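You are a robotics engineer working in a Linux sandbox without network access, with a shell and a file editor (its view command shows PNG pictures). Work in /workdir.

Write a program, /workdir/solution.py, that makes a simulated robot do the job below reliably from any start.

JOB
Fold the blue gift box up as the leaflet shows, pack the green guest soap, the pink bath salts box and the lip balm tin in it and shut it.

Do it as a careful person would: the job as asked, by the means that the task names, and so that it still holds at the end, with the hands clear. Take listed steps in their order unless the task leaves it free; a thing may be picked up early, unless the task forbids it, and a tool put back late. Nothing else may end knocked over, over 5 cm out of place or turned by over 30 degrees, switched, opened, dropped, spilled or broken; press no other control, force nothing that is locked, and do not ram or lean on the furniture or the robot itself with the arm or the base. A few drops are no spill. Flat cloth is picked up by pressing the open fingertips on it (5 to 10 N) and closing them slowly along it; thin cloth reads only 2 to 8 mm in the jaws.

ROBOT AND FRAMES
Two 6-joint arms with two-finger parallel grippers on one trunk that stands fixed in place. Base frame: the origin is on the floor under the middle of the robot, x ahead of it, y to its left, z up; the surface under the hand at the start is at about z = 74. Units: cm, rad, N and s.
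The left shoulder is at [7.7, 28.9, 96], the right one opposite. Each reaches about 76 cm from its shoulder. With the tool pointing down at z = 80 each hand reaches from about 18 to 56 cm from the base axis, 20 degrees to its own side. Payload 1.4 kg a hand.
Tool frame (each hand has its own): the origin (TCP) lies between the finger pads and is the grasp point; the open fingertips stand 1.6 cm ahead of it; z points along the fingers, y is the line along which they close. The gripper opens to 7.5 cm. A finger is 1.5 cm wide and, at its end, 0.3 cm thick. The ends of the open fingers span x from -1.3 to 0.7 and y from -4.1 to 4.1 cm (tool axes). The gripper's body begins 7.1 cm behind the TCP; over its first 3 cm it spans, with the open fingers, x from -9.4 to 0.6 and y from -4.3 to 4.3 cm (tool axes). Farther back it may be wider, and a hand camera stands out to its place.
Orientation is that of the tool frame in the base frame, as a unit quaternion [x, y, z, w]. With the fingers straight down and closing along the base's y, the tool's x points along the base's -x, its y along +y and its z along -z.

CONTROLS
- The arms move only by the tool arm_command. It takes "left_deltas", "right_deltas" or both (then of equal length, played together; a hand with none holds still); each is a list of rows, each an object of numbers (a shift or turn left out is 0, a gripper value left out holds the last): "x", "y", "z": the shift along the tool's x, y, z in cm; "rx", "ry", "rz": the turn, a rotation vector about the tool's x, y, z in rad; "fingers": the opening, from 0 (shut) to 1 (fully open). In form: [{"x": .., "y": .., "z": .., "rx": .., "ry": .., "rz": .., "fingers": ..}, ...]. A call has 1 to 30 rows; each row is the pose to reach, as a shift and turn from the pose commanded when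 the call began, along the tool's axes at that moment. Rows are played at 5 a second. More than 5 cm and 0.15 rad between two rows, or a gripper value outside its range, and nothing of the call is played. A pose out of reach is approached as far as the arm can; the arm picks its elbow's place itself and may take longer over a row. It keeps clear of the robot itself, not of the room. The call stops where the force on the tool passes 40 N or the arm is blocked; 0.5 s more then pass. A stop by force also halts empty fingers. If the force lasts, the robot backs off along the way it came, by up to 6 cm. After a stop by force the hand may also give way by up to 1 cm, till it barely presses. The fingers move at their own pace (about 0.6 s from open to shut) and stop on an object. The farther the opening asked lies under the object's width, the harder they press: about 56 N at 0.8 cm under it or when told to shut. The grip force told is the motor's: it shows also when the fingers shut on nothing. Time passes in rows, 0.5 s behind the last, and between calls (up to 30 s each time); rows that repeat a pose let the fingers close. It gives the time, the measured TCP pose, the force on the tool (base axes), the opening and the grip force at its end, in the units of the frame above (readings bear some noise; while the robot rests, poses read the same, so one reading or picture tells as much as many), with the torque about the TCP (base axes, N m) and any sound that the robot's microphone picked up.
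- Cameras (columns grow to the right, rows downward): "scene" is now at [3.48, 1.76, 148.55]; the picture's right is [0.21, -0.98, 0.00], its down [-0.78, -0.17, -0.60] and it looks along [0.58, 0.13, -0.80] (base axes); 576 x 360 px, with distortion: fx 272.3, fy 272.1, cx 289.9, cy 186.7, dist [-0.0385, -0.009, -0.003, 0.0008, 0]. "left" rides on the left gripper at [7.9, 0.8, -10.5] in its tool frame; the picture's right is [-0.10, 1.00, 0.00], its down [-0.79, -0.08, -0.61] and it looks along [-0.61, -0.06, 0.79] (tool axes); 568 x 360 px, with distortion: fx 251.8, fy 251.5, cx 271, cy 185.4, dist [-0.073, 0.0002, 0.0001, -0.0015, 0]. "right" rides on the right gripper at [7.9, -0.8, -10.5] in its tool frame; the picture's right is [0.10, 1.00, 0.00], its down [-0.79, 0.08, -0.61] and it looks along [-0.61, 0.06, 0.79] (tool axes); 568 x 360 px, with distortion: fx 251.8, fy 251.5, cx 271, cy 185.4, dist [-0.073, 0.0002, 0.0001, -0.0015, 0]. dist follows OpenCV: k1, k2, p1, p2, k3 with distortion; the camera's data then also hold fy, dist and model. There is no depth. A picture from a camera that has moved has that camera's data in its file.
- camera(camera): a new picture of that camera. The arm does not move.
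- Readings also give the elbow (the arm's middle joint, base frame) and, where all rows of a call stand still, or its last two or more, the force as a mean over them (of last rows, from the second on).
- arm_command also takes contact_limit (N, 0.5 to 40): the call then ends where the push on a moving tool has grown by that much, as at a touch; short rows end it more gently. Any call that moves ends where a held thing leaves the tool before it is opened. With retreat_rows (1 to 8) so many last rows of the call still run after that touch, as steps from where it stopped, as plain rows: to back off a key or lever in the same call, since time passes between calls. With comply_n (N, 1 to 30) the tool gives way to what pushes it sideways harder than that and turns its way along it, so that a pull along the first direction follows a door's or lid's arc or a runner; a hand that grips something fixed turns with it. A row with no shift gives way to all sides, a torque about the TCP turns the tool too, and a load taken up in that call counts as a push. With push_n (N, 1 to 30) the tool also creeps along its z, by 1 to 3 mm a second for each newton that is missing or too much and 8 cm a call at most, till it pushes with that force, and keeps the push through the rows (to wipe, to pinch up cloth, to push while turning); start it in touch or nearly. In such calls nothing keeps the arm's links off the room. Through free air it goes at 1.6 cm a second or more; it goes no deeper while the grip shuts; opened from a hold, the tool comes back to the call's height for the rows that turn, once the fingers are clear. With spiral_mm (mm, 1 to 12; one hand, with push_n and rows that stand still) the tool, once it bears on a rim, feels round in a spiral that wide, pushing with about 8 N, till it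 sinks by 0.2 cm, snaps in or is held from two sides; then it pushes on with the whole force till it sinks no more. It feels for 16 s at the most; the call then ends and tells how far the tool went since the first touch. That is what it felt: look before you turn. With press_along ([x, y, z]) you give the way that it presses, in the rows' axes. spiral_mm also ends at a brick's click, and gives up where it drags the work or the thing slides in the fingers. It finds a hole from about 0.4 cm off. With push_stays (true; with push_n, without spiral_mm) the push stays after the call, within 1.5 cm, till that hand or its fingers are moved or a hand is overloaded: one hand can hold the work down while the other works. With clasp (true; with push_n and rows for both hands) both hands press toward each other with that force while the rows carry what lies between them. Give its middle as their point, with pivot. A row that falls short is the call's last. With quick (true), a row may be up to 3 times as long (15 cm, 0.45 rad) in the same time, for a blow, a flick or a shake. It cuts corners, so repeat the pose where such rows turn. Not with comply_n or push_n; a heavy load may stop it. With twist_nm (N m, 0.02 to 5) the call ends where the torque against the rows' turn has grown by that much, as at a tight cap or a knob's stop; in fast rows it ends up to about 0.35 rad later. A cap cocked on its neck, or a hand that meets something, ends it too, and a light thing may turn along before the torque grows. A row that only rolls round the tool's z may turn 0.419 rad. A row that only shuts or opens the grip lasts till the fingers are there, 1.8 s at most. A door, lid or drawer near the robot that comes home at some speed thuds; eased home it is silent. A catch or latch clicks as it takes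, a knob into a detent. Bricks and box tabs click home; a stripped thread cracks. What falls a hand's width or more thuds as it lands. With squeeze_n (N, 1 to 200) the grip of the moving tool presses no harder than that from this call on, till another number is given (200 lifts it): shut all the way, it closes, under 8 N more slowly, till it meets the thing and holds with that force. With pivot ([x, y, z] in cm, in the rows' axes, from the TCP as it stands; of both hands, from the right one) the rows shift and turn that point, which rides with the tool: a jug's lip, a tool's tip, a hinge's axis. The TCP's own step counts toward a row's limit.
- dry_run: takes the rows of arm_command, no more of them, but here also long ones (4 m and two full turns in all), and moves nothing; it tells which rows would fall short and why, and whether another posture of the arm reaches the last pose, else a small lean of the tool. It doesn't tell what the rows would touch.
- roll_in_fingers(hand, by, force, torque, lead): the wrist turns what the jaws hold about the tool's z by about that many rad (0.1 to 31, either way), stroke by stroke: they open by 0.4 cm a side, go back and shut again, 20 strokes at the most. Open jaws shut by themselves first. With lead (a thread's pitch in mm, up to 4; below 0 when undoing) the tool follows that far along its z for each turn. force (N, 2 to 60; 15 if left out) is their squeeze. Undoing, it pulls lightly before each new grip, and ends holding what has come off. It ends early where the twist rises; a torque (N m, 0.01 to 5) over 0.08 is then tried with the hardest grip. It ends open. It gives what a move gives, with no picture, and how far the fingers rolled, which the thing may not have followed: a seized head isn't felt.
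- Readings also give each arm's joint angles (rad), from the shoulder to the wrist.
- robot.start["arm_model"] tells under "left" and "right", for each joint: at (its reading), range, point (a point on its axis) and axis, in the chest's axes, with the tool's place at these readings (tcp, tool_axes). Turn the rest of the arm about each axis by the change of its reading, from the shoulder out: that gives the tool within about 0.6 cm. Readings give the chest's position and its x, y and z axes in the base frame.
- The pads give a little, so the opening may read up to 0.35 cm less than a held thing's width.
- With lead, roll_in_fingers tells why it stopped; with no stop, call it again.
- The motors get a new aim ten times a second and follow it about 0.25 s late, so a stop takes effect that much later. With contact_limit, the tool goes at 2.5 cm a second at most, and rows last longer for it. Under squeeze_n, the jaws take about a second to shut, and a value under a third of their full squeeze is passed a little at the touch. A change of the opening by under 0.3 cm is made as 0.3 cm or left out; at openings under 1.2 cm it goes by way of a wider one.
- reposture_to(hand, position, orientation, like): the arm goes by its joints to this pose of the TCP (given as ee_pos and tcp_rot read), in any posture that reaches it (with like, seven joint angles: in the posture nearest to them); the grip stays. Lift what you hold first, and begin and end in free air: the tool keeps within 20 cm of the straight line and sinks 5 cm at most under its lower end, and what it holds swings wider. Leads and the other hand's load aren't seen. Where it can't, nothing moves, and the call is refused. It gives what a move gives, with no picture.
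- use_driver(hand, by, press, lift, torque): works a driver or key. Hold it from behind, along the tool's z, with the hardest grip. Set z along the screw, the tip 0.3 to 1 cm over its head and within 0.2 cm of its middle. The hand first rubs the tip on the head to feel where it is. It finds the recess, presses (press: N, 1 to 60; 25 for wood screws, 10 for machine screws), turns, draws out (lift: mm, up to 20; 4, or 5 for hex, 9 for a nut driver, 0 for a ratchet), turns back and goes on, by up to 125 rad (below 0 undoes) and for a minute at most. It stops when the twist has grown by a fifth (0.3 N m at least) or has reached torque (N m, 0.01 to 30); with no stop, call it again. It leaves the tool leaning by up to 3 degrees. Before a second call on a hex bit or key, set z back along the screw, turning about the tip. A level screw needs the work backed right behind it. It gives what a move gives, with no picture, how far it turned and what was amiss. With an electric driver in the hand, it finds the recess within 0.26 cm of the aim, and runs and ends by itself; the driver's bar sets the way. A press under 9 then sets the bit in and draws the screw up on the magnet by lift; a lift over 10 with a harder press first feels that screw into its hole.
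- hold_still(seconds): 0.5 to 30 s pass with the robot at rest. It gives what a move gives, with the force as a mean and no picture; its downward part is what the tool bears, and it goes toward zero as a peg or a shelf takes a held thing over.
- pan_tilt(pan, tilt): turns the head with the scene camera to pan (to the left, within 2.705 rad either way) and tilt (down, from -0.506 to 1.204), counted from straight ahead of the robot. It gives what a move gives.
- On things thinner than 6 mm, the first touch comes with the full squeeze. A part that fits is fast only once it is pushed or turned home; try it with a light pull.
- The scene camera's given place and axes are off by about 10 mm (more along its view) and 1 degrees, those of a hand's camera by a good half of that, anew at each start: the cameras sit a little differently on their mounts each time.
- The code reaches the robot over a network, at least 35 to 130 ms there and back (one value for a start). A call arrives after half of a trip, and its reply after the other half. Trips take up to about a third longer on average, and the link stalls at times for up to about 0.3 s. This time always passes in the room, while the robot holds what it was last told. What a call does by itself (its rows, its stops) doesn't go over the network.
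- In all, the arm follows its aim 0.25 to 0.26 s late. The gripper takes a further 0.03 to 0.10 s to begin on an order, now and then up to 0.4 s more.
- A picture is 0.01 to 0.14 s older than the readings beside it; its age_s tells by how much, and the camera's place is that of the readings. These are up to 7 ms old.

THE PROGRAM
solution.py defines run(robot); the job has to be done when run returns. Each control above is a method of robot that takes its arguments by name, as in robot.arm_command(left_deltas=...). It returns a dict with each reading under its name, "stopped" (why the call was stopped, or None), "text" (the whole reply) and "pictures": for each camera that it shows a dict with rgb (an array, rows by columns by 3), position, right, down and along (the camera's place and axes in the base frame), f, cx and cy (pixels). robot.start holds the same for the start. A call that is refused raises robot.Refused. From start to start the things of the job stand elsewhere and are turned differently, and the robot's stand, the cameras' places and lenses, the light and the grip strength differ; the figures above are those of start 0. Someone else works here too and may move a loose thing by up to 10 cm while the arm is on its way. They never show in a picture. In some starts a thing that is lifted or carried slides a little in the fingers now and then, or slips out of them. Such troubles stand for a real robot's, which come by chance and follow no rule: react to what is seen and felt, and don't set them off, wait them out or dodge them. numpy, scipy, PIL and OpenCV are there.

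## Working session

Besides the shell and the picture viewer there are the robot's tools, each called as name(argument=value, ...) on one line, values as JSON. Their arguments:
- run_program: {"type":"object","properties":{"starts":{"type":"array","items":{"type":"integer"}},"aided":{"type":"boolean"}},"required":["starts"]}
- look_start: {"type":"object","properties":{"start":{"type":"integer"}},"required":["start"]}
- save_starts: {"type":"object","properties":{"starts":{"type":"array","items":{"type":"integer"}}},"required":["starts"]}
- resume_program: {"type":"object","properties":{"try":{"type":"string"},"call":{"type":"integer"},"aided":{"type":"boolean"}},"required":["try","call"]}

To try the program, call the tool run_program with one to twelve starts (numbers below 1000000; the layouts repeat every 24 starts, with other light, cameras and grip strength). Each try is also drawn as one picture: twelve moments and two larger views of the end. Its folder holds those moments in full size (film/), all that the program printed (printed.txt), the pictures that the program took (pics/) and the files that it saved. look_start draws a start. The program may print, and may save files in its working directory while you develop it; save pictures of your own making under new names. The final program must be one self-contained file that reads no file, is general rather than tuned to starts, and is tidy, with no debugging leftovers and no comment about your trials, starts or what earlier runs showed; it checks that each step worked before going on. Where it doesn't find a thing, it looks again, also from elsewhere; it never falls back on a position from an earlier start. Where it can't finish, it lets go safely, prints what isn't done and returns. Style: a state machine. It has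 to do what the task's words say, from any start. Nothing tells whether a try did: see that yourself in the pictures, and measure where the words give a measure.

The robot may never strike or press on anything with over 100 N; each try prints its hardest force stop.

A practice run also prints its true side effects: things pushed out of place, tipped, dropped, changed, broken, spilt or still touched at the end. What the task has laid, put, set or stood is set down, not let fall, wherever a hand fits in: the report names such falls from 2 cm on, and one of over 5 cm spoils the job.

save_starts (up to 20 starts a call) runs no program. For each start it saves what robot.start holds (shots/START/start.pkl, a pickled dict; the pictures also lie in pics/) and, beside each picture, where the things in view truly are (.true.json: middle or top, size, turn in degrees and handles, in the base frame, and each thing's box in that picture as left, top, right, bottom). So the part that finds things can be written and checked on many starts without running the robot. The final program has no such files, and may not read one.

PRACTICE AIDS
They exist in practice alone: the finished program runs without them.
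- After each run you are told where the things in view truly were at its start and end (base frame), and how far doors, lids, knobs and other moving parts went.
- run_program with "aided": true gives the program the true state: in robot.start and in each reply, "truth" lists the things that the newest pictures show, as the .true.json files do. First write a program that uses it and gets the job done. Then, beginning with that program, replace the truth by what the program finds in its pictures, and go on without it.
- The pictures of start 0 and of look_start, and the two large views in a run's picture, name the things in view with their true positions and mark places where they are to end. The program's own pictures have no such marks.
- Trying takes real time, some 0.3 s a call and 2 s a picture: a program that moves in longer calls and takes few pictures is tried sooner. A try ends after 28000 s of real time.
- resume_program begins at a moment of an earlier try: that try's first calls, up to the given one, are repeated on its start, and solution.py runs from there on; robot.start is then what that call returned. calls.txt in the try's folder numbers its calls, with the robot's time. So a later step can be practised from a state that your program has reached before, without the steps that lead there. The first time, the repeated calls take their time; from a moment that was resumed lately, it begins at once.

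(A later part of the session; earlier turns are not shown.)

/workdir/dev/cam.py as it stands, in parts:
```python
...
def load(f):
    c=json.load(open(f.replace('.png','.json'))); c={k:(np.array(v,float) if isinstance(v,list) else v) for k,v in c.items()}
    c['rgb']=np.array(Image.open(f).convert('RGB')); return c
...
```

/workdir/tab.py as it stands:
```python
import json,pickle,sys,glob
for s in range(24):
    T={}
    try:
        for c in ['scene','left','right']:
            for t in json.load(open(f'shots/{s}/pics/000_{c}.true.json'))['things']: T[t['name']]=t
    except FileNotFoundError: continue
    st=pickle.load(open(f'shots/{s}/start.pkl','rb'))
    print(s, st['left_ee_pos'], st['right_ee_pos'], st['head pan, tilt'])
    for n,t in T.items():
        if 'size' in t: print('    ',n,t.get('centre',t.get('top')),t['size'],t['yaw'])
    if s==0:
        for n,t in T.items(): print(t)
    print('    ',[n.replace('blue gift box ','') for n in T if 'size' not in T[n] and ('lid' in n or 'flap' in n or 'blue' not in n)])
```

```bash
cd /workdir; python3 tab.py; python3 - <<'E'
import json
t=json.load(open('shots/9/pics/000_scene.true.json'))
for x in (t if isinstance(t,list) else t['things']): print(x)
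E
```

```text
0 [31.6, 11.24, 95.27] [35.18, -18.0, 95.26] [0.215, 0.932]
     blue gift box [39.3, 18.3, 74.1] [19.6, 11.8, 0.3] -90.0
     green guest soap [58.3, -31.9, 75.4] [7.0, 4.5, 2.0] -119.0
     blue gift box inside [39.7, 18.3, 74.3] [15.2, 9.1] -90.0
     pink bath salts box [51.5, -28.1, 75.4] [7.5, 4.0, 2.0] -119.0
     lip balm tin [44.7, -24.3, 75.3] [4.3, 4.3, 1.9] -119.0
     wooden gift tray [51.5, -28.1, 74.5] [13.0, 25.0, 1.1] -119.0
{'name': 'blue gift box', 'centre': [39.3, 18.3, 74.1], 'size': [19.6, 11.8, 0.3], 'yaw': -90.0, 'tilt': 0, 'foot_top_z': [74.0, 74.3], 'box': [431, 103, 571, 192]}
{'name': 'green guest soap', 'centre': [58.3, -31.9, 75.4], 'size': [7.0, 4.5, 2.0], 'yaw': -119.0, 'tilt': 0, 'foot_top_z': [74.4, 76.4]}
{'name': 'blue gift box inside', 'top': [39.7, 18.3, 74.3], 'size': [15.2, 9.1], 'yaw': -90.0}
{'name': 'pink bath salts box', 'centre': [51.5, -28.1, 75.4], 'size': [7.5, 4.0, 2.0], 'yaw': -119.0, 'tilt': 0, 'foot_top_z': [74.4, 76.4], 'box': [165, 160, 224, 206]}
{'name': 'lip balm tin', 'centre': [44.7, -24.3, 75.3], 'size': [4.3, 4.3, 1.9], 'yaw': -119.0, 'tilt': 0, 'foot_top_z': [74.4, 76.3], 'box': [205, 131, 238, 165]}
{'name': 'blue gift box right front ear', 'centre': [30.4, 6.2, 74.1], 'handles': [[30.8, 4.1, 74.1]], 'moves': 'turns', 'axis': [-1.0, 0.0, 0.0], 'pivot': [30.2, 8.8, 74.1], 'now': -0.0, 'shut_open': [90.0, 0.0], 'box': [441, 53, 503, 106]}
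{'name': 'blue gift box front wall', 'centre': [30.3, 18.3, 74.1], 'moves': 'turns', 'axis': [0.0, 1.0, 0.0], 'pivot': [33.4, 18.3, 74.1], 'now': 0.0, 'shut_open': [90.0, 0.0], 'box': [471, 55, 593, 135]}
{'name': 'blue gift box right outer wall', 'centre': [39.3, 5.3, 74.1], 'moves': 'turns', 'axis': [-1.0, 0.0, 0.0], 'pivot': [39.3, 8.5, 74.1], 'now': -0.0, 'shut_open': [90.0, 0.0], 'box': [394, 94, 476, 177]}
{'name': 'blue gift box right wall top', 'centre': [39.3, 1.8, 74.1], 'moves': 'turns', 'axis': [-1.0, 0.0, 0.0], 'pivot': [39.3, 2.2, 74.1], 'now': 0.0, 'shut_open': [90.0, 0.0], 'box': [392, 96, 434, 170]}
{'name': 'blue gift box right inner wall', 'centre': [39.3, -1.6, 74.1], 'handles': [[39.3, -3.9, 74.1]], 'moves': 'turns', 'axis': [-1.0, 0.0, 0.0], 'pivot': [39.3, 1.5, 74.1], 'now': 0.0, 'shut_open': [90.0, 0.0], 'box': [355, 90, 430, 170]}
{'name': 'blue gift box right back ear', 'centre': [48.2, 6.2, 74.1], 'handles': [[47.8, 4.2, 74.1]], 'moves': 'turns', 'axis': [-1.0, 0.0, 0.0], 'pivot': [48.4, 8.9, 74.1], 'now': 0.0, 'shut_open': [90.0, 0.0], 'box': [391, 175, 433, 207]}
{'name': 'blue gift box back wall', 'centre': [48.4, 18.3, 74.1], 'moves': 'turns', 'axis': [0.0, -1.0, 0.0], 'pivot': [45.2, 18.3, 74.1], 'now': -0.0, 'shut_open': [90.0, 0.0], 'box': [415, 177, 524, 220]}
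{'name': 'wooden gift tray', 'centre': [51.5, -28.1, 74.5], 'size': [13.0, 25.0, 1.1], 'yaw': -119.0, 'tilt': 0, 'foot_top_z': [74.0, 75.1], 'box': [129, 90, 279, 230]}
{'name': 'blue gift box left front ear', 'centre': [30.3, 30.4, 74.1], 'handles': [[30.7, 32.5, 74.1]], 'moves': 'turns', 'axis': [1.0, 0.0, 0.0], 'pivot': [30.1, 27.8, 74.1], 'now': -0.0, 'shut_open': [90.0, 0.0], 'box': [566, 92, 603, 138]}
{'name': 'blue gift box left outer wall', 'centre': [39.3, 31.3, 74.1], 'moves': 'turns', 'axis': [1.0, 0.0, 0.0], 'pivot': [39.3, 28.2, 74.1], 'now': -0.0, 'shut_open': [90.0, 0.0], 'box': [524, 128, 592, 196]}
{'name': 'blue gift box left wall top', 'centre': [39.3, 34.8, 74.1], 'moves': 'turns', 'axis': [1.0, 0.0, 0.0], 'pivot': [39.3, 34.5, 74.1], 'now': 0.0, 'shut_open': [90.0, 0.0], 'box': [550, 138, 592, 195]}
     []
1 [30.89, 13.11, 100.54] [30.25, -14.16, 100.88] [-0.031, 1.021]
     blue gift box [42.7, 20.6, 74.1] [19.6, 11.8, 0.3] -27.0
     green guest soap [36.6, -16.6, 75.4] [7.0, 4.5, 2.0] 37.0
     blue gift box inside [42.8, 21.0, 74.3] [15.2, 9.1] -27.0
     pink bath salts box [41.3, -22.8, 75.4] [7.5, 4.0, 2.0] 37.0
     lip balm tin [46.1, -29.1, 75.3] [4.3, 4.3, 1.9] 37.0
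     wooden gift tray [41.3, -22.8, 74.5] [13.0, 25.0, 1.1] 37.0
     []
2 [30.5, 13.6, 95.28] [30.86, -12.48, 100.55] [0.061, 1.068]
     blue gift box [45.6, 24.0, 74.1] [19.6, 11.8, 0.3] -96.0
     green guest soap [37.9, -20.6, 75.4] [7.0, 4.5, 2.0] 137.0
     blue gift box inside [46.0, 24.0, 74.3] [15.2, 9.1] -96.0
     pink bath salts box [43.2, -14.9, 75.4] [7.5, 4.0, 2.0] 137.0
     lip balm tin [48.5, -9.2, 75.3] [4.3, 4.3, 1.9] 137.0
     wooden gift tray [43.2, -14.9, 74.5] [13.0, 25.0, 1.1] 137.0
     []
3 [26.86, 5.4, 95.38] [27.88, -18.3, 102.79] [-0.129, 1.126]
     blue gift box [35.9, 9.7, 74.1] [19.6, 11.8, 0.3] -116.0
     green guest soap [28.0, -21.8, 75.4] [7.0, 4.5, 2.0] 62.0
     blue gift box inside [36.2, 9.5, 74.3] [15.2, 9.1] -116.0
     pink bath salts box [34.9, -25.5, 75.4] [7.5, 4.0, 2.0] 62.0
     lip balm tin [41.8, -29.2, 75.3] [4.3, 4.3, 1.9] 62.0
     wooden gift tray [34.9, -25.5, 74.5] [13.0, 25.0, 1.1] 62.0
     ['right lid wing']
4 [35.29, 17.56, 95.3] [30.85, -12.44, 95.24] [0.019, 1.045]
     blue gift box [44.3, 17.7, 74.1] [19.6, 11.8, 0.3] -63.0
     green guest soap [41.9, -27.6, 75.4] [7.0, 4.5, 2.0] 178.0
     blue gift box inside [44.7, 17.8, 74.3] [15.2, 9.1] -63.0
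     pink bath salts box [42.1, -19.8, 75.4] [7.5, 4.0, 2.0] 178.0
     lip balm tin [42.3, -12.0, 75.3] [4.3, 4.3, 1.9] 178.0
     wooden gift tray [42.1, -19.8, 74.5] [13.0, 25.0, 1.1] 178.0
     []
5 [31.46, 10.91, 95.2] [31.27, -11.51, 99.68] [0.003, 0.958]
     blue gift box [45.1, 19.6, 74.1] [19.6, 11.8, 0.3] -75.0
     green guest soap [52.9, -21.3, 75.4] [7.0, 4.5, 2.0] -88.0
     blue gift box inside [45.5, 19.7, 74.3] [15.2, 9.1] -75.0
     pink bath salts box [45.1, -21.6, 75.4] [7.5, 4.0, 2.0] -88.0
     lip balm tin [37.3, -21.9, 75.3] [4.3, 4.3, 1.9] -88.0
     wooden gift tray [45.1, -21.6, 74.5] [13.0, 25.0, 1.1] -88.0
     []
6 [27.18, 3.08, 95.37] [37.7, -25.08, 95.24] [-0.119, 1.0]
     blue gift box [46.0, 7.2, 74.1] [19.6, 11.8, 0.3] -99.0
     green guest soap [59.0, -20.7, 75.4] [7.0, 4.5, 2.0] -19.0
     blue gift box inside [46.4, 7.1, 74.3] [15.2, 9.1] -99.0
     pink bath salts box [56.5, -28.1, 75.4] [7.5, 4.0, 2.0] -19.0
     lip balm tin [54.0, -35.5, 75.3] [4.3, 4.3, 1.9] -19.0
     wooden gift tray [56.5, -28.1, 74.5] [13.0, 25.0, 1.1] -19.0
     []
7 [31.77, 10.17, 95.36] [35.04, -18.27, 95.23] [0.094, 0.991]
     blue gift box [52.4, 10.7, 74.1] [19.6, 11.8, 0.3] 11.0
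     green guest soap [43.2, -24.3, 75.4] [7.0, 4.5, 2.0] 123.0
     blue gift box inside [52.4, 11.1, 74.3] [15.2, 9.1] 11.0
     pink bath salts box [49.7, -20.1, 75.4] [7.5, 4.0, 2.0] 123.0
     lip balm tin [56.3, -15.8, 75.3] [4.3, 4.3, 1.9] 123.0
     wooden gift tray [49.7, -20.1, 74.5] [13.0, 25.0, 1.1] 123.0
     ['left lid wing', 'lid', 'tuck flap']
8 [35.79, 22.27, 95.17] [25.42, -9.83, 100.41] [0.068, 1.007]
     blue gift box [44.2, 24.6, 74.1] [19.6, 11.8, 0.3] -98.0
     green guest soap [57.3, -9.7, 75.4] [7.0, 4.5, 2.0] -19.0
     blue gift box inside [44.5, 24.6, 74.3] [15.2, 9.1] -98.0
     pink bath salts box [54.8, -17.1, 75.4] [7.5, 4.0, 2.0] -19.0
     lip balm tin [52.3, -24.5, 75.3] [4.3, 4.3, 1.9] -19.0
     []
9 [31.21, 11.57, 95.21] [35.44, -17.25, 95.18] [-0.216, 1.087]
     blue gift box [39.8, 12.2, 74.1] [19.6, 11.8, 0.3] -88.0
     green guest soap [39.4, -25.8, 75.4] [7.0, 4.5, 2.0] 126.0
     blue gift box inside [40.2, 12.2, 74.3] [15.2, 9.1] -88.0
     pink bath salts box [45.7, -21.2, 75.4] [7.5, 4.0, 2.0] 126.0
     lip balm tin [51.9, -16.6, 75.3] [4.3, 4.3, 1.9] 126.0
     wooden gift tray [45.7, -21.2, 74.5] [13.0, 25.0, 1.1] 126.0
     []
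10 [26.76, 5.91, 95.33] [33.82, -20.26, 98.15] [-0.134, 1.201]
     blue gift box [38.5, 12.4, 74.1] [19.6, 11.8, 0.3] -54.0
     green guest soap [36.7, -23.1, 75.4] [7.0, 4.5, 2.0] 33.0
     blue gift box inside [38.8, 12.6, 74.3] [15.2, 9.1] -54.0
     pink bath salts box [40.9, -29.7, 75.4] [7.5, 4.0, 2.0] 33.0
     lip balm tin [45.2, -36.2, 75.3] [4.3, 4.3, 1.9] 33.0
     wooden gift tray [40.9, -29.7, 74.5] [13.0, 25.0, 1.1] 33.0
     []
11 [27.03, 3.87, 95.3] [28.82, -16.9, 99.12] [-0.079, 1.086]
     blue gift box [38.6, 8.8, 74.1] [19.6, 11.8, 0.3] -94.0
     green guest soap [49.3, -19.1, 75.4] [7.0, 4.5, 2.0] -4.0
     blue gift box inside [39.0, 8.8, 74.3] [15.2, 9.1] -94.0
     pink bath salts box [48.8, -26.9, 75.4] [7.5, 4.0, 2.0] -4.0
     lip balm tin [48.2, -34.7, 75.3] [4.3, 4.3, 1.9] -4.0
     wooden gift tray [48.8, -26.9, 74.5] [13.0, 25.0, 1.1] -4.0
     []
12 [30.3, 13.99, 98.5] [26.33, -7.0, 100.6] [0.037, 1.098]
     blue gift box [40.3, 20.7, 74.2] [19.6, 11.8, 0.3] -130.0
     green guest soap [33.3, -19.7, 75.4] [7.0, 4.5, 2.0] 122.0
     blue gift box inside [40.6, 20.5, 74.3] [15.2, 9.1] -130.0
     pink bath salts box [40.0, -15.6, 75.4] [7.5, 4.0, 2.0] 122.0
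     lip balm tin [46.6, -11.5, 75.3] [4.3, 4.3, 1.9] 122.0
     wooden gift tray [39.9, -15.6, 74.5] [13.0, 25.0, 1.1] 122.0
     ['right lid wing', 'lid']
13 [32.39, 8.52, 95.26] [29.87, -14.97, 100.11] [-0.237, 1.07]
     blue gift box [39.7, 14.2, 74.1] [19.6, 11.8, 0.3] -85.0
     green guest soap [52.8, -35.3, 75.4] [7.0, 4.5, 2.0] 173.0
     blue gift box inside [40.1, 14.3, 74.3] [15.2, 9.1] -85.0
     pink bath salts box [53.7, -27.6, 75.4] [7.5, 4.0, 2.0] 173.0
     lip balm tin [54.6, -19.8, 75.3] [4.3, 4.3, 1.9] 173.0
     []
14 [25.68, 8.7, 100.17] [29.8, -14.96, 102.13] [0.012, 1.073]
     blue gift box [43.8, 13.8, 74.1] [19.6, 11.8, 0.3] -104.0
     green guest soap [62.3, -15.3, 75.4] [7.0, 4.5, 2.0] -35.0
     blue gift box inside [44.2, 13.7, 74.3] [15.2, 9.1] -104.0
     pink bath salts box [57.8, -21.7, 75.4] [7.5, 4.0, 2.0] -35.0
     lip balm tin [53.3, -28.1, 75.3] [4.3, 4.3, 1.9] -35.0
     wooden gift tray [57.8, -21.7, 74.5] [13.0, 25.0, 1.1] -35.0
     []
15 [26.67, 5.66, 95.42] [29.74, -15.17, 100.19] [-0.211, 0.962]
     blue gift box [52.9, 13.4, 74.1] [19.6, 11.8, 0.3] 108.0
     green guest soap [48.5, -14.8, 75.4] [7.0, 4.5, 2.0] 4.0
     blue gift box inside [52.5, 13.3, 74.3] [15.2, 9.1] 108.0
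     pink bath salts box [49.0, -22.6, 75.4] [7.5, 4.0, 2.0] 4.0
     lip balm tin [49.6, -30.4, 75.3] [4.3, 4.3, 1.9] 4.0
     wooden gift tray [49.0, -22.6, 74.5] [13.0, 25.0, 1.1] 4.0
     ['tuck flap', 'lid', 'right lid wing', 'left lid wing']
16 [35.86, 16.65, 95.2] [31.69, -10.67, 95.16] [-0.035, 1.058]
     blue gift box [39.6, 23.4, 74.1] [19.6, 11.8, 0.3] -70.0
     green guest soap [47.0, -25.7, 75.4] [7.0, 4.5, 2.0] -144.0
     blue gift box inside [39.9, 23.5, 74.3] [15.2, 9.1] -70.0
     pink bath salts box [42.4, -19.4, 75.4] [7.5, 4.0, 2.0] -144.0
     lip balm tin [37.8, -13.0, 75.3] [4.3, 4.3, 1.9] -144.0
     wooden gift tray [42.4, -19.4, 74.5] [13.0, 25.0, 1.1] -144.0
     []
17 [29.7, 15.1, 102.02] [31.52, -11.18, 98.74] [0.216, 0.977]
     blue gift box [48.8, 25.1, 74.1] [19.6, 11.8, 0.3] -100.0
     green guest soap [72.2, -23.3, 75.4] [7.0, 4.5, 2.0] -111.0
     blue gift box inside [49.2, 25.1, 74.3] [15.2, 9.1] -100.0
     pink bath salts box [64.9, -20.4, 75.4] [7.5, 4.0, 2.0] -111.0
     lip balm tin [57.6, -17.6, 75.3] [4.3, 4.3, 1.9] -111.0
     wooden gift tray [64.9, -20.4, 74.5] [13.0, 25.0, 1.1] -111.0
     []
18 [27.18, 3.39, 95.38] [30.55, -24.98, 95.33] [-0.14, 1.072]
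     blue gift box [44.7, 11.4, 74.1] [19.6, 11.8, 0.3] -132.0
     green guest soap [37.9, -22.7, 75.4] [7.0, 4.5, 2.0] 48.0
     blue gift box inside [45.0, 11.2, 74.3] [15.2, 9.1] -132.0
     pink bath salts box [43.7, -27.9, 75.4] [7.5, 4.0, 2.0] 48.0
     lip balm tin [49.6, -33.0, 75.3] [4.3, 4.3, 1.9] 48.0
     wooden gift tray [43.7, -27.9, 74.5] [13.0, 25.0, 1.1] 48.0
     ['right lid wing', 'lid']
19 [30.31, 14.27, 101.33] [31.05, -12.35, 95.23] [-0.058, 0.984]
     blue gift box [49.3, 20.6, 74.1] [19.6, 11.8, 0.3] -91.0
     green guest soap [61.4, -6.7, 75.4] [7.0, 4.5, 2.0] -2.0
     blue gift box inside [49.7, 20.6, 74.3] [15.2, 9.1] -91.0
     pink bath salts box [61.2, -14.5, 75.4] [7.5, 4.0, 2.0] -2.0
     lip balm tin [60.9, -22.3, 75.3] [4.3, 4.3, 1.9] -2.0
     wooden gift tray [61.2, -14.5, 74.5] [13.0, 25.0, 1.1] -2.0
     []
20 [27.34, 1.41, 95.43] [28.47, -32.01, 95.32] [-0.276, 1.033]
     blue gift box [46.2, -3.7, 74.1] [19.6, 11.8, 0.3] 6.0
     green guest soap [41.3, -23.7, 75.4] [7.0, 4.5, 2.0] 10.0
     blue gift box inside [46.1, -3.3, 74.3] [15.2, 9.1] 6.0
     pink bath salts box [42.7, -31.3, 75.4] [7.5, 4.0, 2.0] 10.0
     lip balm tin [44.1, -39.0, 75.3] [4.3, 4.3, 1.9] 10.0
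     wooden gift tray [42.7, -31.3, 74.5] [13.0, 25.0, 1.1] 10.0
     ['left lid wing', 'lid', 'tuck flap']
21 [27.08, 4.23, 95.24] [34.8, -36.85, 95.17] [-0.461, 1.087]
     blue gift box [38.9, -0.8, 74.1] [19.6, 11.8, 0.3] -86.0
     green guest soap [48.5, -37.6, 75.4] [7.0, 4.5, 2.0] 159.0
     blue gift box inside [39.3, -0.8, 74.3] [15.2, 9.1] -86.0
     pink bath salts box [51.3, -30.3, 75.4] [7.5, 4.0, 2.0] 159.0
     lip balm tin [54.2, -23.0, 75.3] [4.3, 4.3, 1.9] 159.0
     wooden gift tray [51.3, -30.3, 74.5] [13.0, 25.0, 1.1] 159.0
     []
22 [30.14, 14.33, 100.97] [32.07, -8.96, 95.16] [0.195, 1.072]
     blue gift box [45.1, 26.3, 74.1] [19.6, 11.8, 0.3] -83.0
     green guest soap [53.8, -16.9, 75.4] [7.0, 4.5, 2.0] -71.0
     blue gift box inside [45.5, 26.3, 74.3] [15.2, 9.1] -83.0
     pink bath salts box [46.5, -19.5, 75.4] [7.5, 4.0, 2.0] -71.0
     lip balm tin [39.1, -22.1, 75.3] [4.3, 4.3, 1.9] -71.0
     wooden gift tray [46.5, -19.5, 74.5] [13.0, 25.0, 1.1] -71.0
     []
23 [26.71, 6.24, 101.11] [37.4, -19.21, 95.11] [0.093, 0.969]
     blue gift box [44.5, 14.3, 74.1] [19.6, 11.8, 0.3] -94.0
     green guest soap [49.6, -20.5, 75.4] [7.0, 4.5, 2.0] 75.0
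     blue gift box inside [44.9, 14.3, 74.3] [15.2, 9.1] -94.0
     pink bath salts box [57.1, -22.5, 75.4] [7.5, 4.0, 2.0] 75.0
     lip balm tin [64.6, -24.5, 75.3] [4.3, 4.3, 1.9] 75.0
     wooden gift tray [57.1, -22.5, 74.5] [13.0, 25.0, 1.1] 75.0
     ['right lid wing']
{'name': 'blue gift box', 'centre': [39.8, 12.2, 74.1], 'size': [19.6, 11.8, 0.3], 'yaw': -88.0, 'tilt': 0, 'foot_top_z': [74.0, 74.3], 'box': [172, 172, 250, 227]}
{'name': 'green guest soap', 'centre': [39.4, -25.8, 75.4], 'size': [7.0, 4.5, 2.0], 'yaw': 126.0, 'tilt': 0, 'foot_top_z': [74.4, 76.4], 'box': [332, 158, 359, 185]}
{'name': 'blue gift box inside', 'top': [40.2, 12.2, 74.3], 'size': [15.2, 9.1], 'yaw': -88.0}
{'name': 'pink bath salts box', 'centre': [45.7, -21.2, 75.4], 'size': [7.5, 4.0, 2.0], 'yaw': 126.0, 'tilt': 0, 'foot_top_z': [74.4, 76.4], 'box': [311, 142, 338, 170]}
{'name': 'lip balm tin', 'centre': [51.9, -16.6, 75.3], 'size': [4.3, 4.3, 1.9], 'yaw': 126.0, 'tilt': 0, 'foot_top_z': [74.4, 76.3], 'box': [296, 135, 306, 149]}
{'name': 'blue gift box front wall', 'centre': [30.8, 11.8, 74.1], 'moves': 'turns', 'axis': [-0.04, 1.0, 0.0], 'pivot': [33.9, 12.0, 74.1], 'now': 0.0, 'shut_open': [90.0, 0.0], 'box': [176, 210, 254, 250]}
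{'name': 'blue gift box right inner wall', 'centre': [40.6, -7.7, 74.1], 'handles': [[40.7, -10.0, 74.1]], 'moves': 'turns', 'axis': [-1.0, -0.04, 0.0], 'pivot': [40.5, -4.6, 74.1], 'now': 0.0, 'shut_open': [90.0, 0.0], 'box': [266, 163, 297, 202]}
{'name': 'wooden gift tray', 'centre': [45.7, -21.2, 74.5], 'size': [13.0, 25.0, 1.1], 'yaw': 126.0, 'tilt': 0, 'foot_top_z': [74.0, 75.1], 'box': [277, 123, 372, 198]}
{'name': 'blue gift box right front ear', 'centre': [31.4, -0.3, 74.1], 'handles': [[31.9, -2.3, 74.1]], 'moves': 'turns', 'axis': [-1.0, -0.04, 0.0], 'pivot': [31.1, 2.3, 74.1], 'now': -0.0, 'shut_open': [90.0, 0.0], 'box': [249, 206, 273, 231]}
{'name': 'blue gift box left front ear', 'centre': [30.4, 23.9, 74.1], 'handles': [[30.7, 26.0, 74.1]], 'moves': 'turns', 'axis': [1.0, 0.04, 0.0], 'pivot': [30.3, 21.3, 74.1], 'now': -0.0, 'shut_open': [90.0, 0.0], 'box': [156, 228, 179, 251]}
{'name': 'blue gift box right wall top', 'centre': [40.5, -4.3, 74.1], 'moves': 'turns', 'axis': [-1.0, -0.04, 0.0], 'pivot': [40.5, -3.9, 74.1], 'now': 0.0, 'shut_open': [90.0, 0.0], 'box': [264, 168, 275, 203]}
{'name': 'blue gift box right outer wall', 'centre': [40.3, -0.8, 74.1], 'moves': 'turns', 'axis': [-1.0, -0.04, 0.0], 'pivot': [40.2, 2.4, 74.1], 'now': -0.0, 'shut_open': [90.0, 0.0], 'box': [242, 167, 274, 209]}
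{'name': 'blue gift box left outer wall', 'centre': [39.2, 25.2, 74.1], 'moves': 'turns', 'axis': [1.0, 0.04, 0.0], 'pivot': [39.4, 22.0, 74.1], 'now': -0.0, 'shut_open': [90.0, 0.0], 'box': [149, 190, 175, 233]}
{'name': 'blue gift box back wall', 'centre': [48.8, 12.6, 74.1], 'moves': 'turns', 'axis': [0.04, -1.0, 0.0], 'pivot': [45.7, 12.5, 74.1], 'now': -0.0, 'shut_open': [90.0, 0.0], 'box': [173, 154, 241, 187]}
{'name': 'blue gift box left wall top', 'centre': [39.1, 28.7, 74.1], 'moves': 'turns', 'axis': [1.0, 0.04, 0.0], 'pivot': [39.1, 28.3, 74.1], 'now': 0.0, 'shut_open': [90.0, 0.0], 'box': [146, 194, 151, 232]}
{'name': 'blue gift box right back ear', 'centre': [49.2, 0.5, 74.1], 'handles': [[48.9, -1.6, 74.1]], 'moves': 'turns', 'axis': [-1.0, -0.04, 0.0], 'pivot': [49.3, 3.1, 74.1], 'now': 0.0, 'shut_open': [90.0, 0.0], 'box': [237, 153, 259, 171]}
```

```bash
cd /workdir; for r in 012 013 014; do echo "== $r"; sed -n '/^def run/,$p' runs/${r}_start9/solution.py; head -40 runs/${r}_start9/printed.txt | cut -c1-170; done
```

```text
== 012
def run(robot):
    A=Arms(robot); B=Box(robot.start['truth']); A.quiet=True
    robot.pan_tilt(pan=0.1,tilt=1.15)
    A.go(left=B.pose((-3,-8.5,6),-90,(0,20),0),right=B.pose((17,-8,10),-90,(180,20),1))
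    A.go(left=B.pose((-3,-8.5,0),-90,(0,20),0),step=1.5)
    A.go(left=B.pose((-3,-8.5,-3),-90,(0,20),0),step=1.5); print(A.last['left_wrist_force'],ang(A))
    tip=V(-.1,-3.75,1.6); g=1
    P=lambda x,z,l=20:B.pose((x,-8.5,z),-90,(180,l),g,tip=tip)
    def say(*a): print(*a,B.tip(A,'right',tip),A.last['right_wrist_force'],list(ang(A)[0].items()))
    def arc(a,r=4.2,b=0): return P(*(V(9.5,.15)+r*e(a)+b*e(a-90)))
    A.go(right=P(16.5,3)); A.go(right=P(16.5,-.5),step=1)
    A.go(right=P(12.9,-.4),step=.5); A.look('right',0); say()
    for th in (15,30,45,60):
        A.go(right=arc(th,3.4+th/90),step=.4); say(th)
    A.go(right=P(16,4),step=1); say('free')
    g=0; tip=V(-.1,0,1.6)
    A.go(right=P(16,.5),step=2)
    A.go(right=P(13.5,.5),step=1); say('under')
    a0=15
    for top in (60,90,120,150,180,180):
        A.path(right=[arc(a,4.2,.3) for a in range(a0,top+1,5)]+([arc(195,4.2,.3)]*5 if top==180 else [])); say(top)
        a0=max(15,top//2-20)
        A.path(right=[arc(a,4.2,.3) for a in range(top,a0,-10)]); say('   back')
        A.last=robot.hold_still(seconds=20); say('   20s')
    A.look('scene')
[-2.0, 11.8, 29.8] ({}, [([39.8, 12.2, 74.2], -88.0, 0)])
[15.91 -8.43  0.1 ] [-0.8, -5.4, 6.3] []
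15 [15.24 -8.56  0.33] [1.7, -3.8, -0.4] [('R front ear', 0.7)]
30 [13.47 -8.69  1.61] [0.3, -0.8, -0.9] []
45 [12.68 -8.37  2.39] [-0.1, 0.9, 0.4] []
60 [11.92 -8.33  3.23] [-0.7, 0.2, -0.5] []
free [16.14 -8.62  3.74] [0.7, 0.9, -0.2] []
under [13.42 -8.48  0.56] [-0.2, 0.1, 0.5] []
60 [12.13 -8.7   3.31] [-0.2, 0.3, -0.1] []
   back [13.44 -8.36  1.59] [0.3, 0.0, 1.4] []
   20s [13.49 -8.41  1.53] [0.9, 0.0, 0.1] []
90 [ 9.86 -8.43  4.57] [-1.4, -0.9, 0.2] []
   back [13.31 -8.38  2.35] [0.1, 0.3, 0.5] []
   20s [13.36 -8.42  2.3 ] [-0.4, 0.8, 0.2] []
120 [ 7.74 -8.56  4.04] [-2.4, -1.0, 0.1] []
   back [12.42 -8.49  3.08] [0.9, 0.8, 0.3] []
   20s [12.46 -8.5   3.08] [0.1, 0.8, 1.1] []
150 [ 6.28 -8.71  2.66] [-0.5, -1.0, 0.3] []
   back [11.96 -8.62  3.44] [0.3, 1.3, -0.8] []
   20s [11.99 -8.62  3.45] [0.0, 0.3, 0.4] []
180 [ 5.32 -8.5   0.36] [-0.2, -1.1, 4.2] []
   back [10.57 -8.62  3.85] [1.5, 1.3, -0.6] []
   20s [10.6  -8.58  3.93] [1.1, 0.7, -0.6] []
180 [ 5.41 -8.52  0.35] [-0.8, -1.9, 3.2] []
   back [10.59 -8.67  4.  ] [1.2, 1.1, -0.3] []
   20s [10.62 -8.67  4.  ] [1.1, -0.4, -0.3] []
    scene {} [([39.8, 11.8, 74.2], -88.0, 0)]
== 013
def run(robot):
    A=Arms(robot); B=Box(robot.start['truth']); A.quiet=True
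    robot.pan_tilt(pan=0.1,tilt=1.15)
    L=lambda z,F=None:B.P('left',(-3,-8.5,z),-90,(0,20),0,F=F)
    A.go(left=L(6),right=B.pose((17,-8,10),-90,(180,20),1))
    A.go(left=L(0.3),step=1.5)
    A.go(left=L(0.3,(0,0,-20)),step=1.5); print(A.last['left_wrist_force'],B.tip(A,'left'),ang(A))
    tip=V(-.1,-3.75,1.6); g=1
    P=lambda x,z,f=(0,0),l=20:B.P('right',(x,-8.5,z),-90,(180,l),g,tip=tip,F=(f[0],0,f[1]))
    def say(*a): print(*a,B.tip(A,'right',tip),A.last['right_wrist_force'],list(ang(A)[0].items()))
    def arc(a,r=4.2,b=0,fr=0,ft=0): return P(*(V(9.5,.15)+r*e(a)+b*e(a-90)),-fr*e(a)+ft*e(a+90))
    A.go(right=P(16,2)); A.go(right=P(16,0.1,(0,-2)),step=.5); say()
    A.go(right=P(15,0.1,(-6,-1.5)),step=.5); A.look('right',0); say()
    for th in (10,20,30,45,60):
        A.go(right=arc(th,5.5,.15,4,2),step=.4); say(th)
    A.go(right=P(16,4),step=1); say('free')
    g=0; tip=V(-.1,0,1.6)
    A.go(right=P(16,.3),step=2)
    A.go(right=P(14,.3),step=1); say('under')
    a0=15
    for top in (60,90,120,150,180,180):
        A.path(right=[arc(a,4.2,.3,0,2) for a in range(a0,top+1,5)]+([arc(175,4.2,.3,0,8)]*5 if top==180 else [])); say(top)
        a0=max(15,top//2-20)
        A.path(right=[arc(a,4.2,.3) for a in range(top,a0,-10)]); say('   back')
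        A.last=robot.hold_still(seconds=20); say('   20s')
    A.look('scene')
[0.7, 0.4, 22.0] [-3.23 -8.26  0.26] ({}, [([39.8, 12.2, 74.1], -88.0, 0)])
[16.28 -8.49  0.08] [-0.9, -1.0, 2.8] []
[15.07 -8.64  0.22] [-0.7, -5.8, 2.0] []
10 [15.08 -8.63  0.72] [-1.0, -5.6, -0.4] [('R front ear', 5.3)]
20 [12.61 -7.83  2.47] [0.5, 1.2, 0.0] []
30 [12.01 -7.63  3.22] [1.1, -0.1, 0.1] []
45 [11.26 -7.89  4.14] [-0.4, -0.6, -1.9] []
60 [10.54 -8.2   4.89] [-1.0, -0.5, -0.2] []
free [15.81 -8.71  3.85] [1.1, 1.3, -0.2] []
under [14.36 -8.61  0.48] [-0.1, -0.9, 0.2] []
60 [10.87 -8.26  3.99] [-0.5, -0.2, -0.1] []
   back [13.49 -8.43  1.5 ] [0.4, 1.4, -0.1] []
   20s [13.55 -8.45  1.45] [0.0, 0.1, -0.2] []
90 [ 8.66 -8.15  4.99] [1.8, 0.4, -1.7] []
   back [13.19 -8.41  2.14] [0.0, 0.4, 1.2] []
   20s [13.27 -8.43  2.1 ] [0.0, 1.1, 0.3] []
120 [ 6.99 -8.34  4.34] [-0.3, -1.1, 0.6] []
   back [12.58 -8.58  3.05] [1.7, 1.2, -1.0] []
   20s [12.62 -8.61  3.02] [-0.2, 0.2, 0.3] []
150 [ 6.07 -8.59  2.29] [-1.0, -0.9, 0.0] []
   back [11.87 -8.57  3.42] [0.7, 0.6, 1.1] []
   20s [11.9  -8.57  3.44] [0.6, 0.7, -0.5] []
180 [ 6.11 -8.66  0.27] [0.0, -1.6, 7.0] []
   back [10.42 -8.56  3.97] [1.1, 0.9, -0.2] []
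   20s [10.45 -8.57  3.98] [0.7, 0.6, -0.9] []
180 [ 6.01 -8.75  0.26] [2.0, 0.3, 5.7] []
   back [10.53 -8.74  3.94] [-0.1, 1.5, -0.2] []
   20s [10.55 -8.74  3.95] [1.1, 0.1, 0.0] []
    scene {} [([39.8, 12.2, 74.2], -88.0, 0)]
== 014
def run(robot):
    A=Arms(robot); B=Box(robot.start['truth']); A.quiet=True
    robot.pan_tilt(pan=0.1,tilt=1.15)
    L=lambda z,F=None:B.P('left',(-3,-8.5,z),-90,(0,20),0,F=F)
    A.go(left=L(6),right=B.pose((17,-8,10),-90,(180,20),1))
    A.go(left=L(0.3),step=1.5)
    A.go(left=L(0.3,(0,0,-22)),step=1.5)
    tip=V(-.1,-3.75,1.6); g=1
    P=lambda x,z,f=(0,0):B.P('right',(x,-8.5,z),-90,(180,l),g,tip=tip,F=(f[0],0,f[1]))
    def arc(a,r=4.2,b=0,fr=0,ft=0): return P(*(V(9.5,.15)+r*e(a)+b*e(a-90)),-fr*e(a)+ft*e(a+90))
    first=True
    for l,N in ((0,5),(10,5),(20,5),(30,5),(45,5),(0,8),(10,8),(20,8),(35,8),(10,3),(30,3)):
        A.go(right=P(16,2)); A.go(right=P(16,0.1,(0,-2)),step=.5); t0=B.tip(A,'right',tip)
        A.go(right=P(15,0.1,(-5,-2)),step=.5)
        if first: A.look('right',0); first=False
        A.go(right=P(15,0.1,(-2,-5)),step=.5); A.go(right=P(15,0.1,(-N,-3)),step=.5); t1=B.tip(A,'right',tip)
        out=[]
        for th in (4,8,12,16,20):
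            A.go(right=arc(th,5.5,.15,N,1),step=.4); a=ang(A)[0].get('R front ear',0); t=B.tip(A,'right',tip); out.append((a,round(float(t[2]-5.5*np.sin(np.radians(a))),2)))
        print(l,N,t0,t1,out)
        A.go(right=P(17,3),step=1)
0 5 [15.9  -8.27  0.35] [15.22 -8.29  0.45] [(2.1, 0.41), (3.6, 0.35), (3.9, 0.35), (6.1, 0.38), (9.8, 0.37)]
10 5 [16.1  -8.48  0.12] [15.17 -8.56  0.13] [(0, 0.2), (2.3, 0.21), (6.1, 0.2), (8.6, 0.18), (12.3, 0.18)]
20 5 [16.15 -8.61  0.06] [15.14 -8.31  0.13] [(0, 0.18), (3.3, 0.17), (6.0, 0.17), (9.6, 0.18), (13.3, 0.15)]
30 5 [16.2  -8.62  0.08] [15.11 -8.57  0.11] [(0, 0.15), (1.8, 0.16), (6.5, 0.17), (8.9, 0.16), (13.5, 0.21)]
45 5 [16.29 -8.64  0.07] [14.95 -8.4   0.33] [(0, 0.45), (0, 1.5), (0, 2.05), (0, 2.28), (0, 2.67)]
0 8 [15.84 -8.35  0.37] [15.06 -8.3   0.45] [(1.2, 0.39), (1.3, 0.43), (2.0, 0.42), (3.4, 0.4), (6.8, 0.38)]
10 8 [16.04 -8.61  0.11] [15.05 -8.6   0.14] [(1.3, 0.09), (2.4, 0.04), (5.4, 0.09), (8.8, 0.1), (11.4, 0.06)]
20 8 [16.26 -8.55  0.05] [14.92 -8.43  0.19] [(4.5, -0.2), (8.2, -0.21), (11.6, -0.22), (14.0, -0.18), (15.0, -0.2)]
35 8 [16.24 -8.67  0.04] [13.06 -8.08  0.61] [(42.2, -1.97), (45.6, -1.89), (48.3, -1.8), (49.3, -1.72), (50.7, -1.61)]
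10 3 [16.18 -8.6   0.11] [13.79 -8.11  0.14] [(36.8, -2.84), (38.7, -2.85), (40.6, -2.66), (43.0, -2.52), (44.5, -2.31)]
30 3 [16.26 -8.61  0.05] [13.94 -8.26  0.12] [(27.8, -1.82), (30.3, -1.73), (33.2, -1.61), (35.8, -1.48), (38.0, -1.26)]
```

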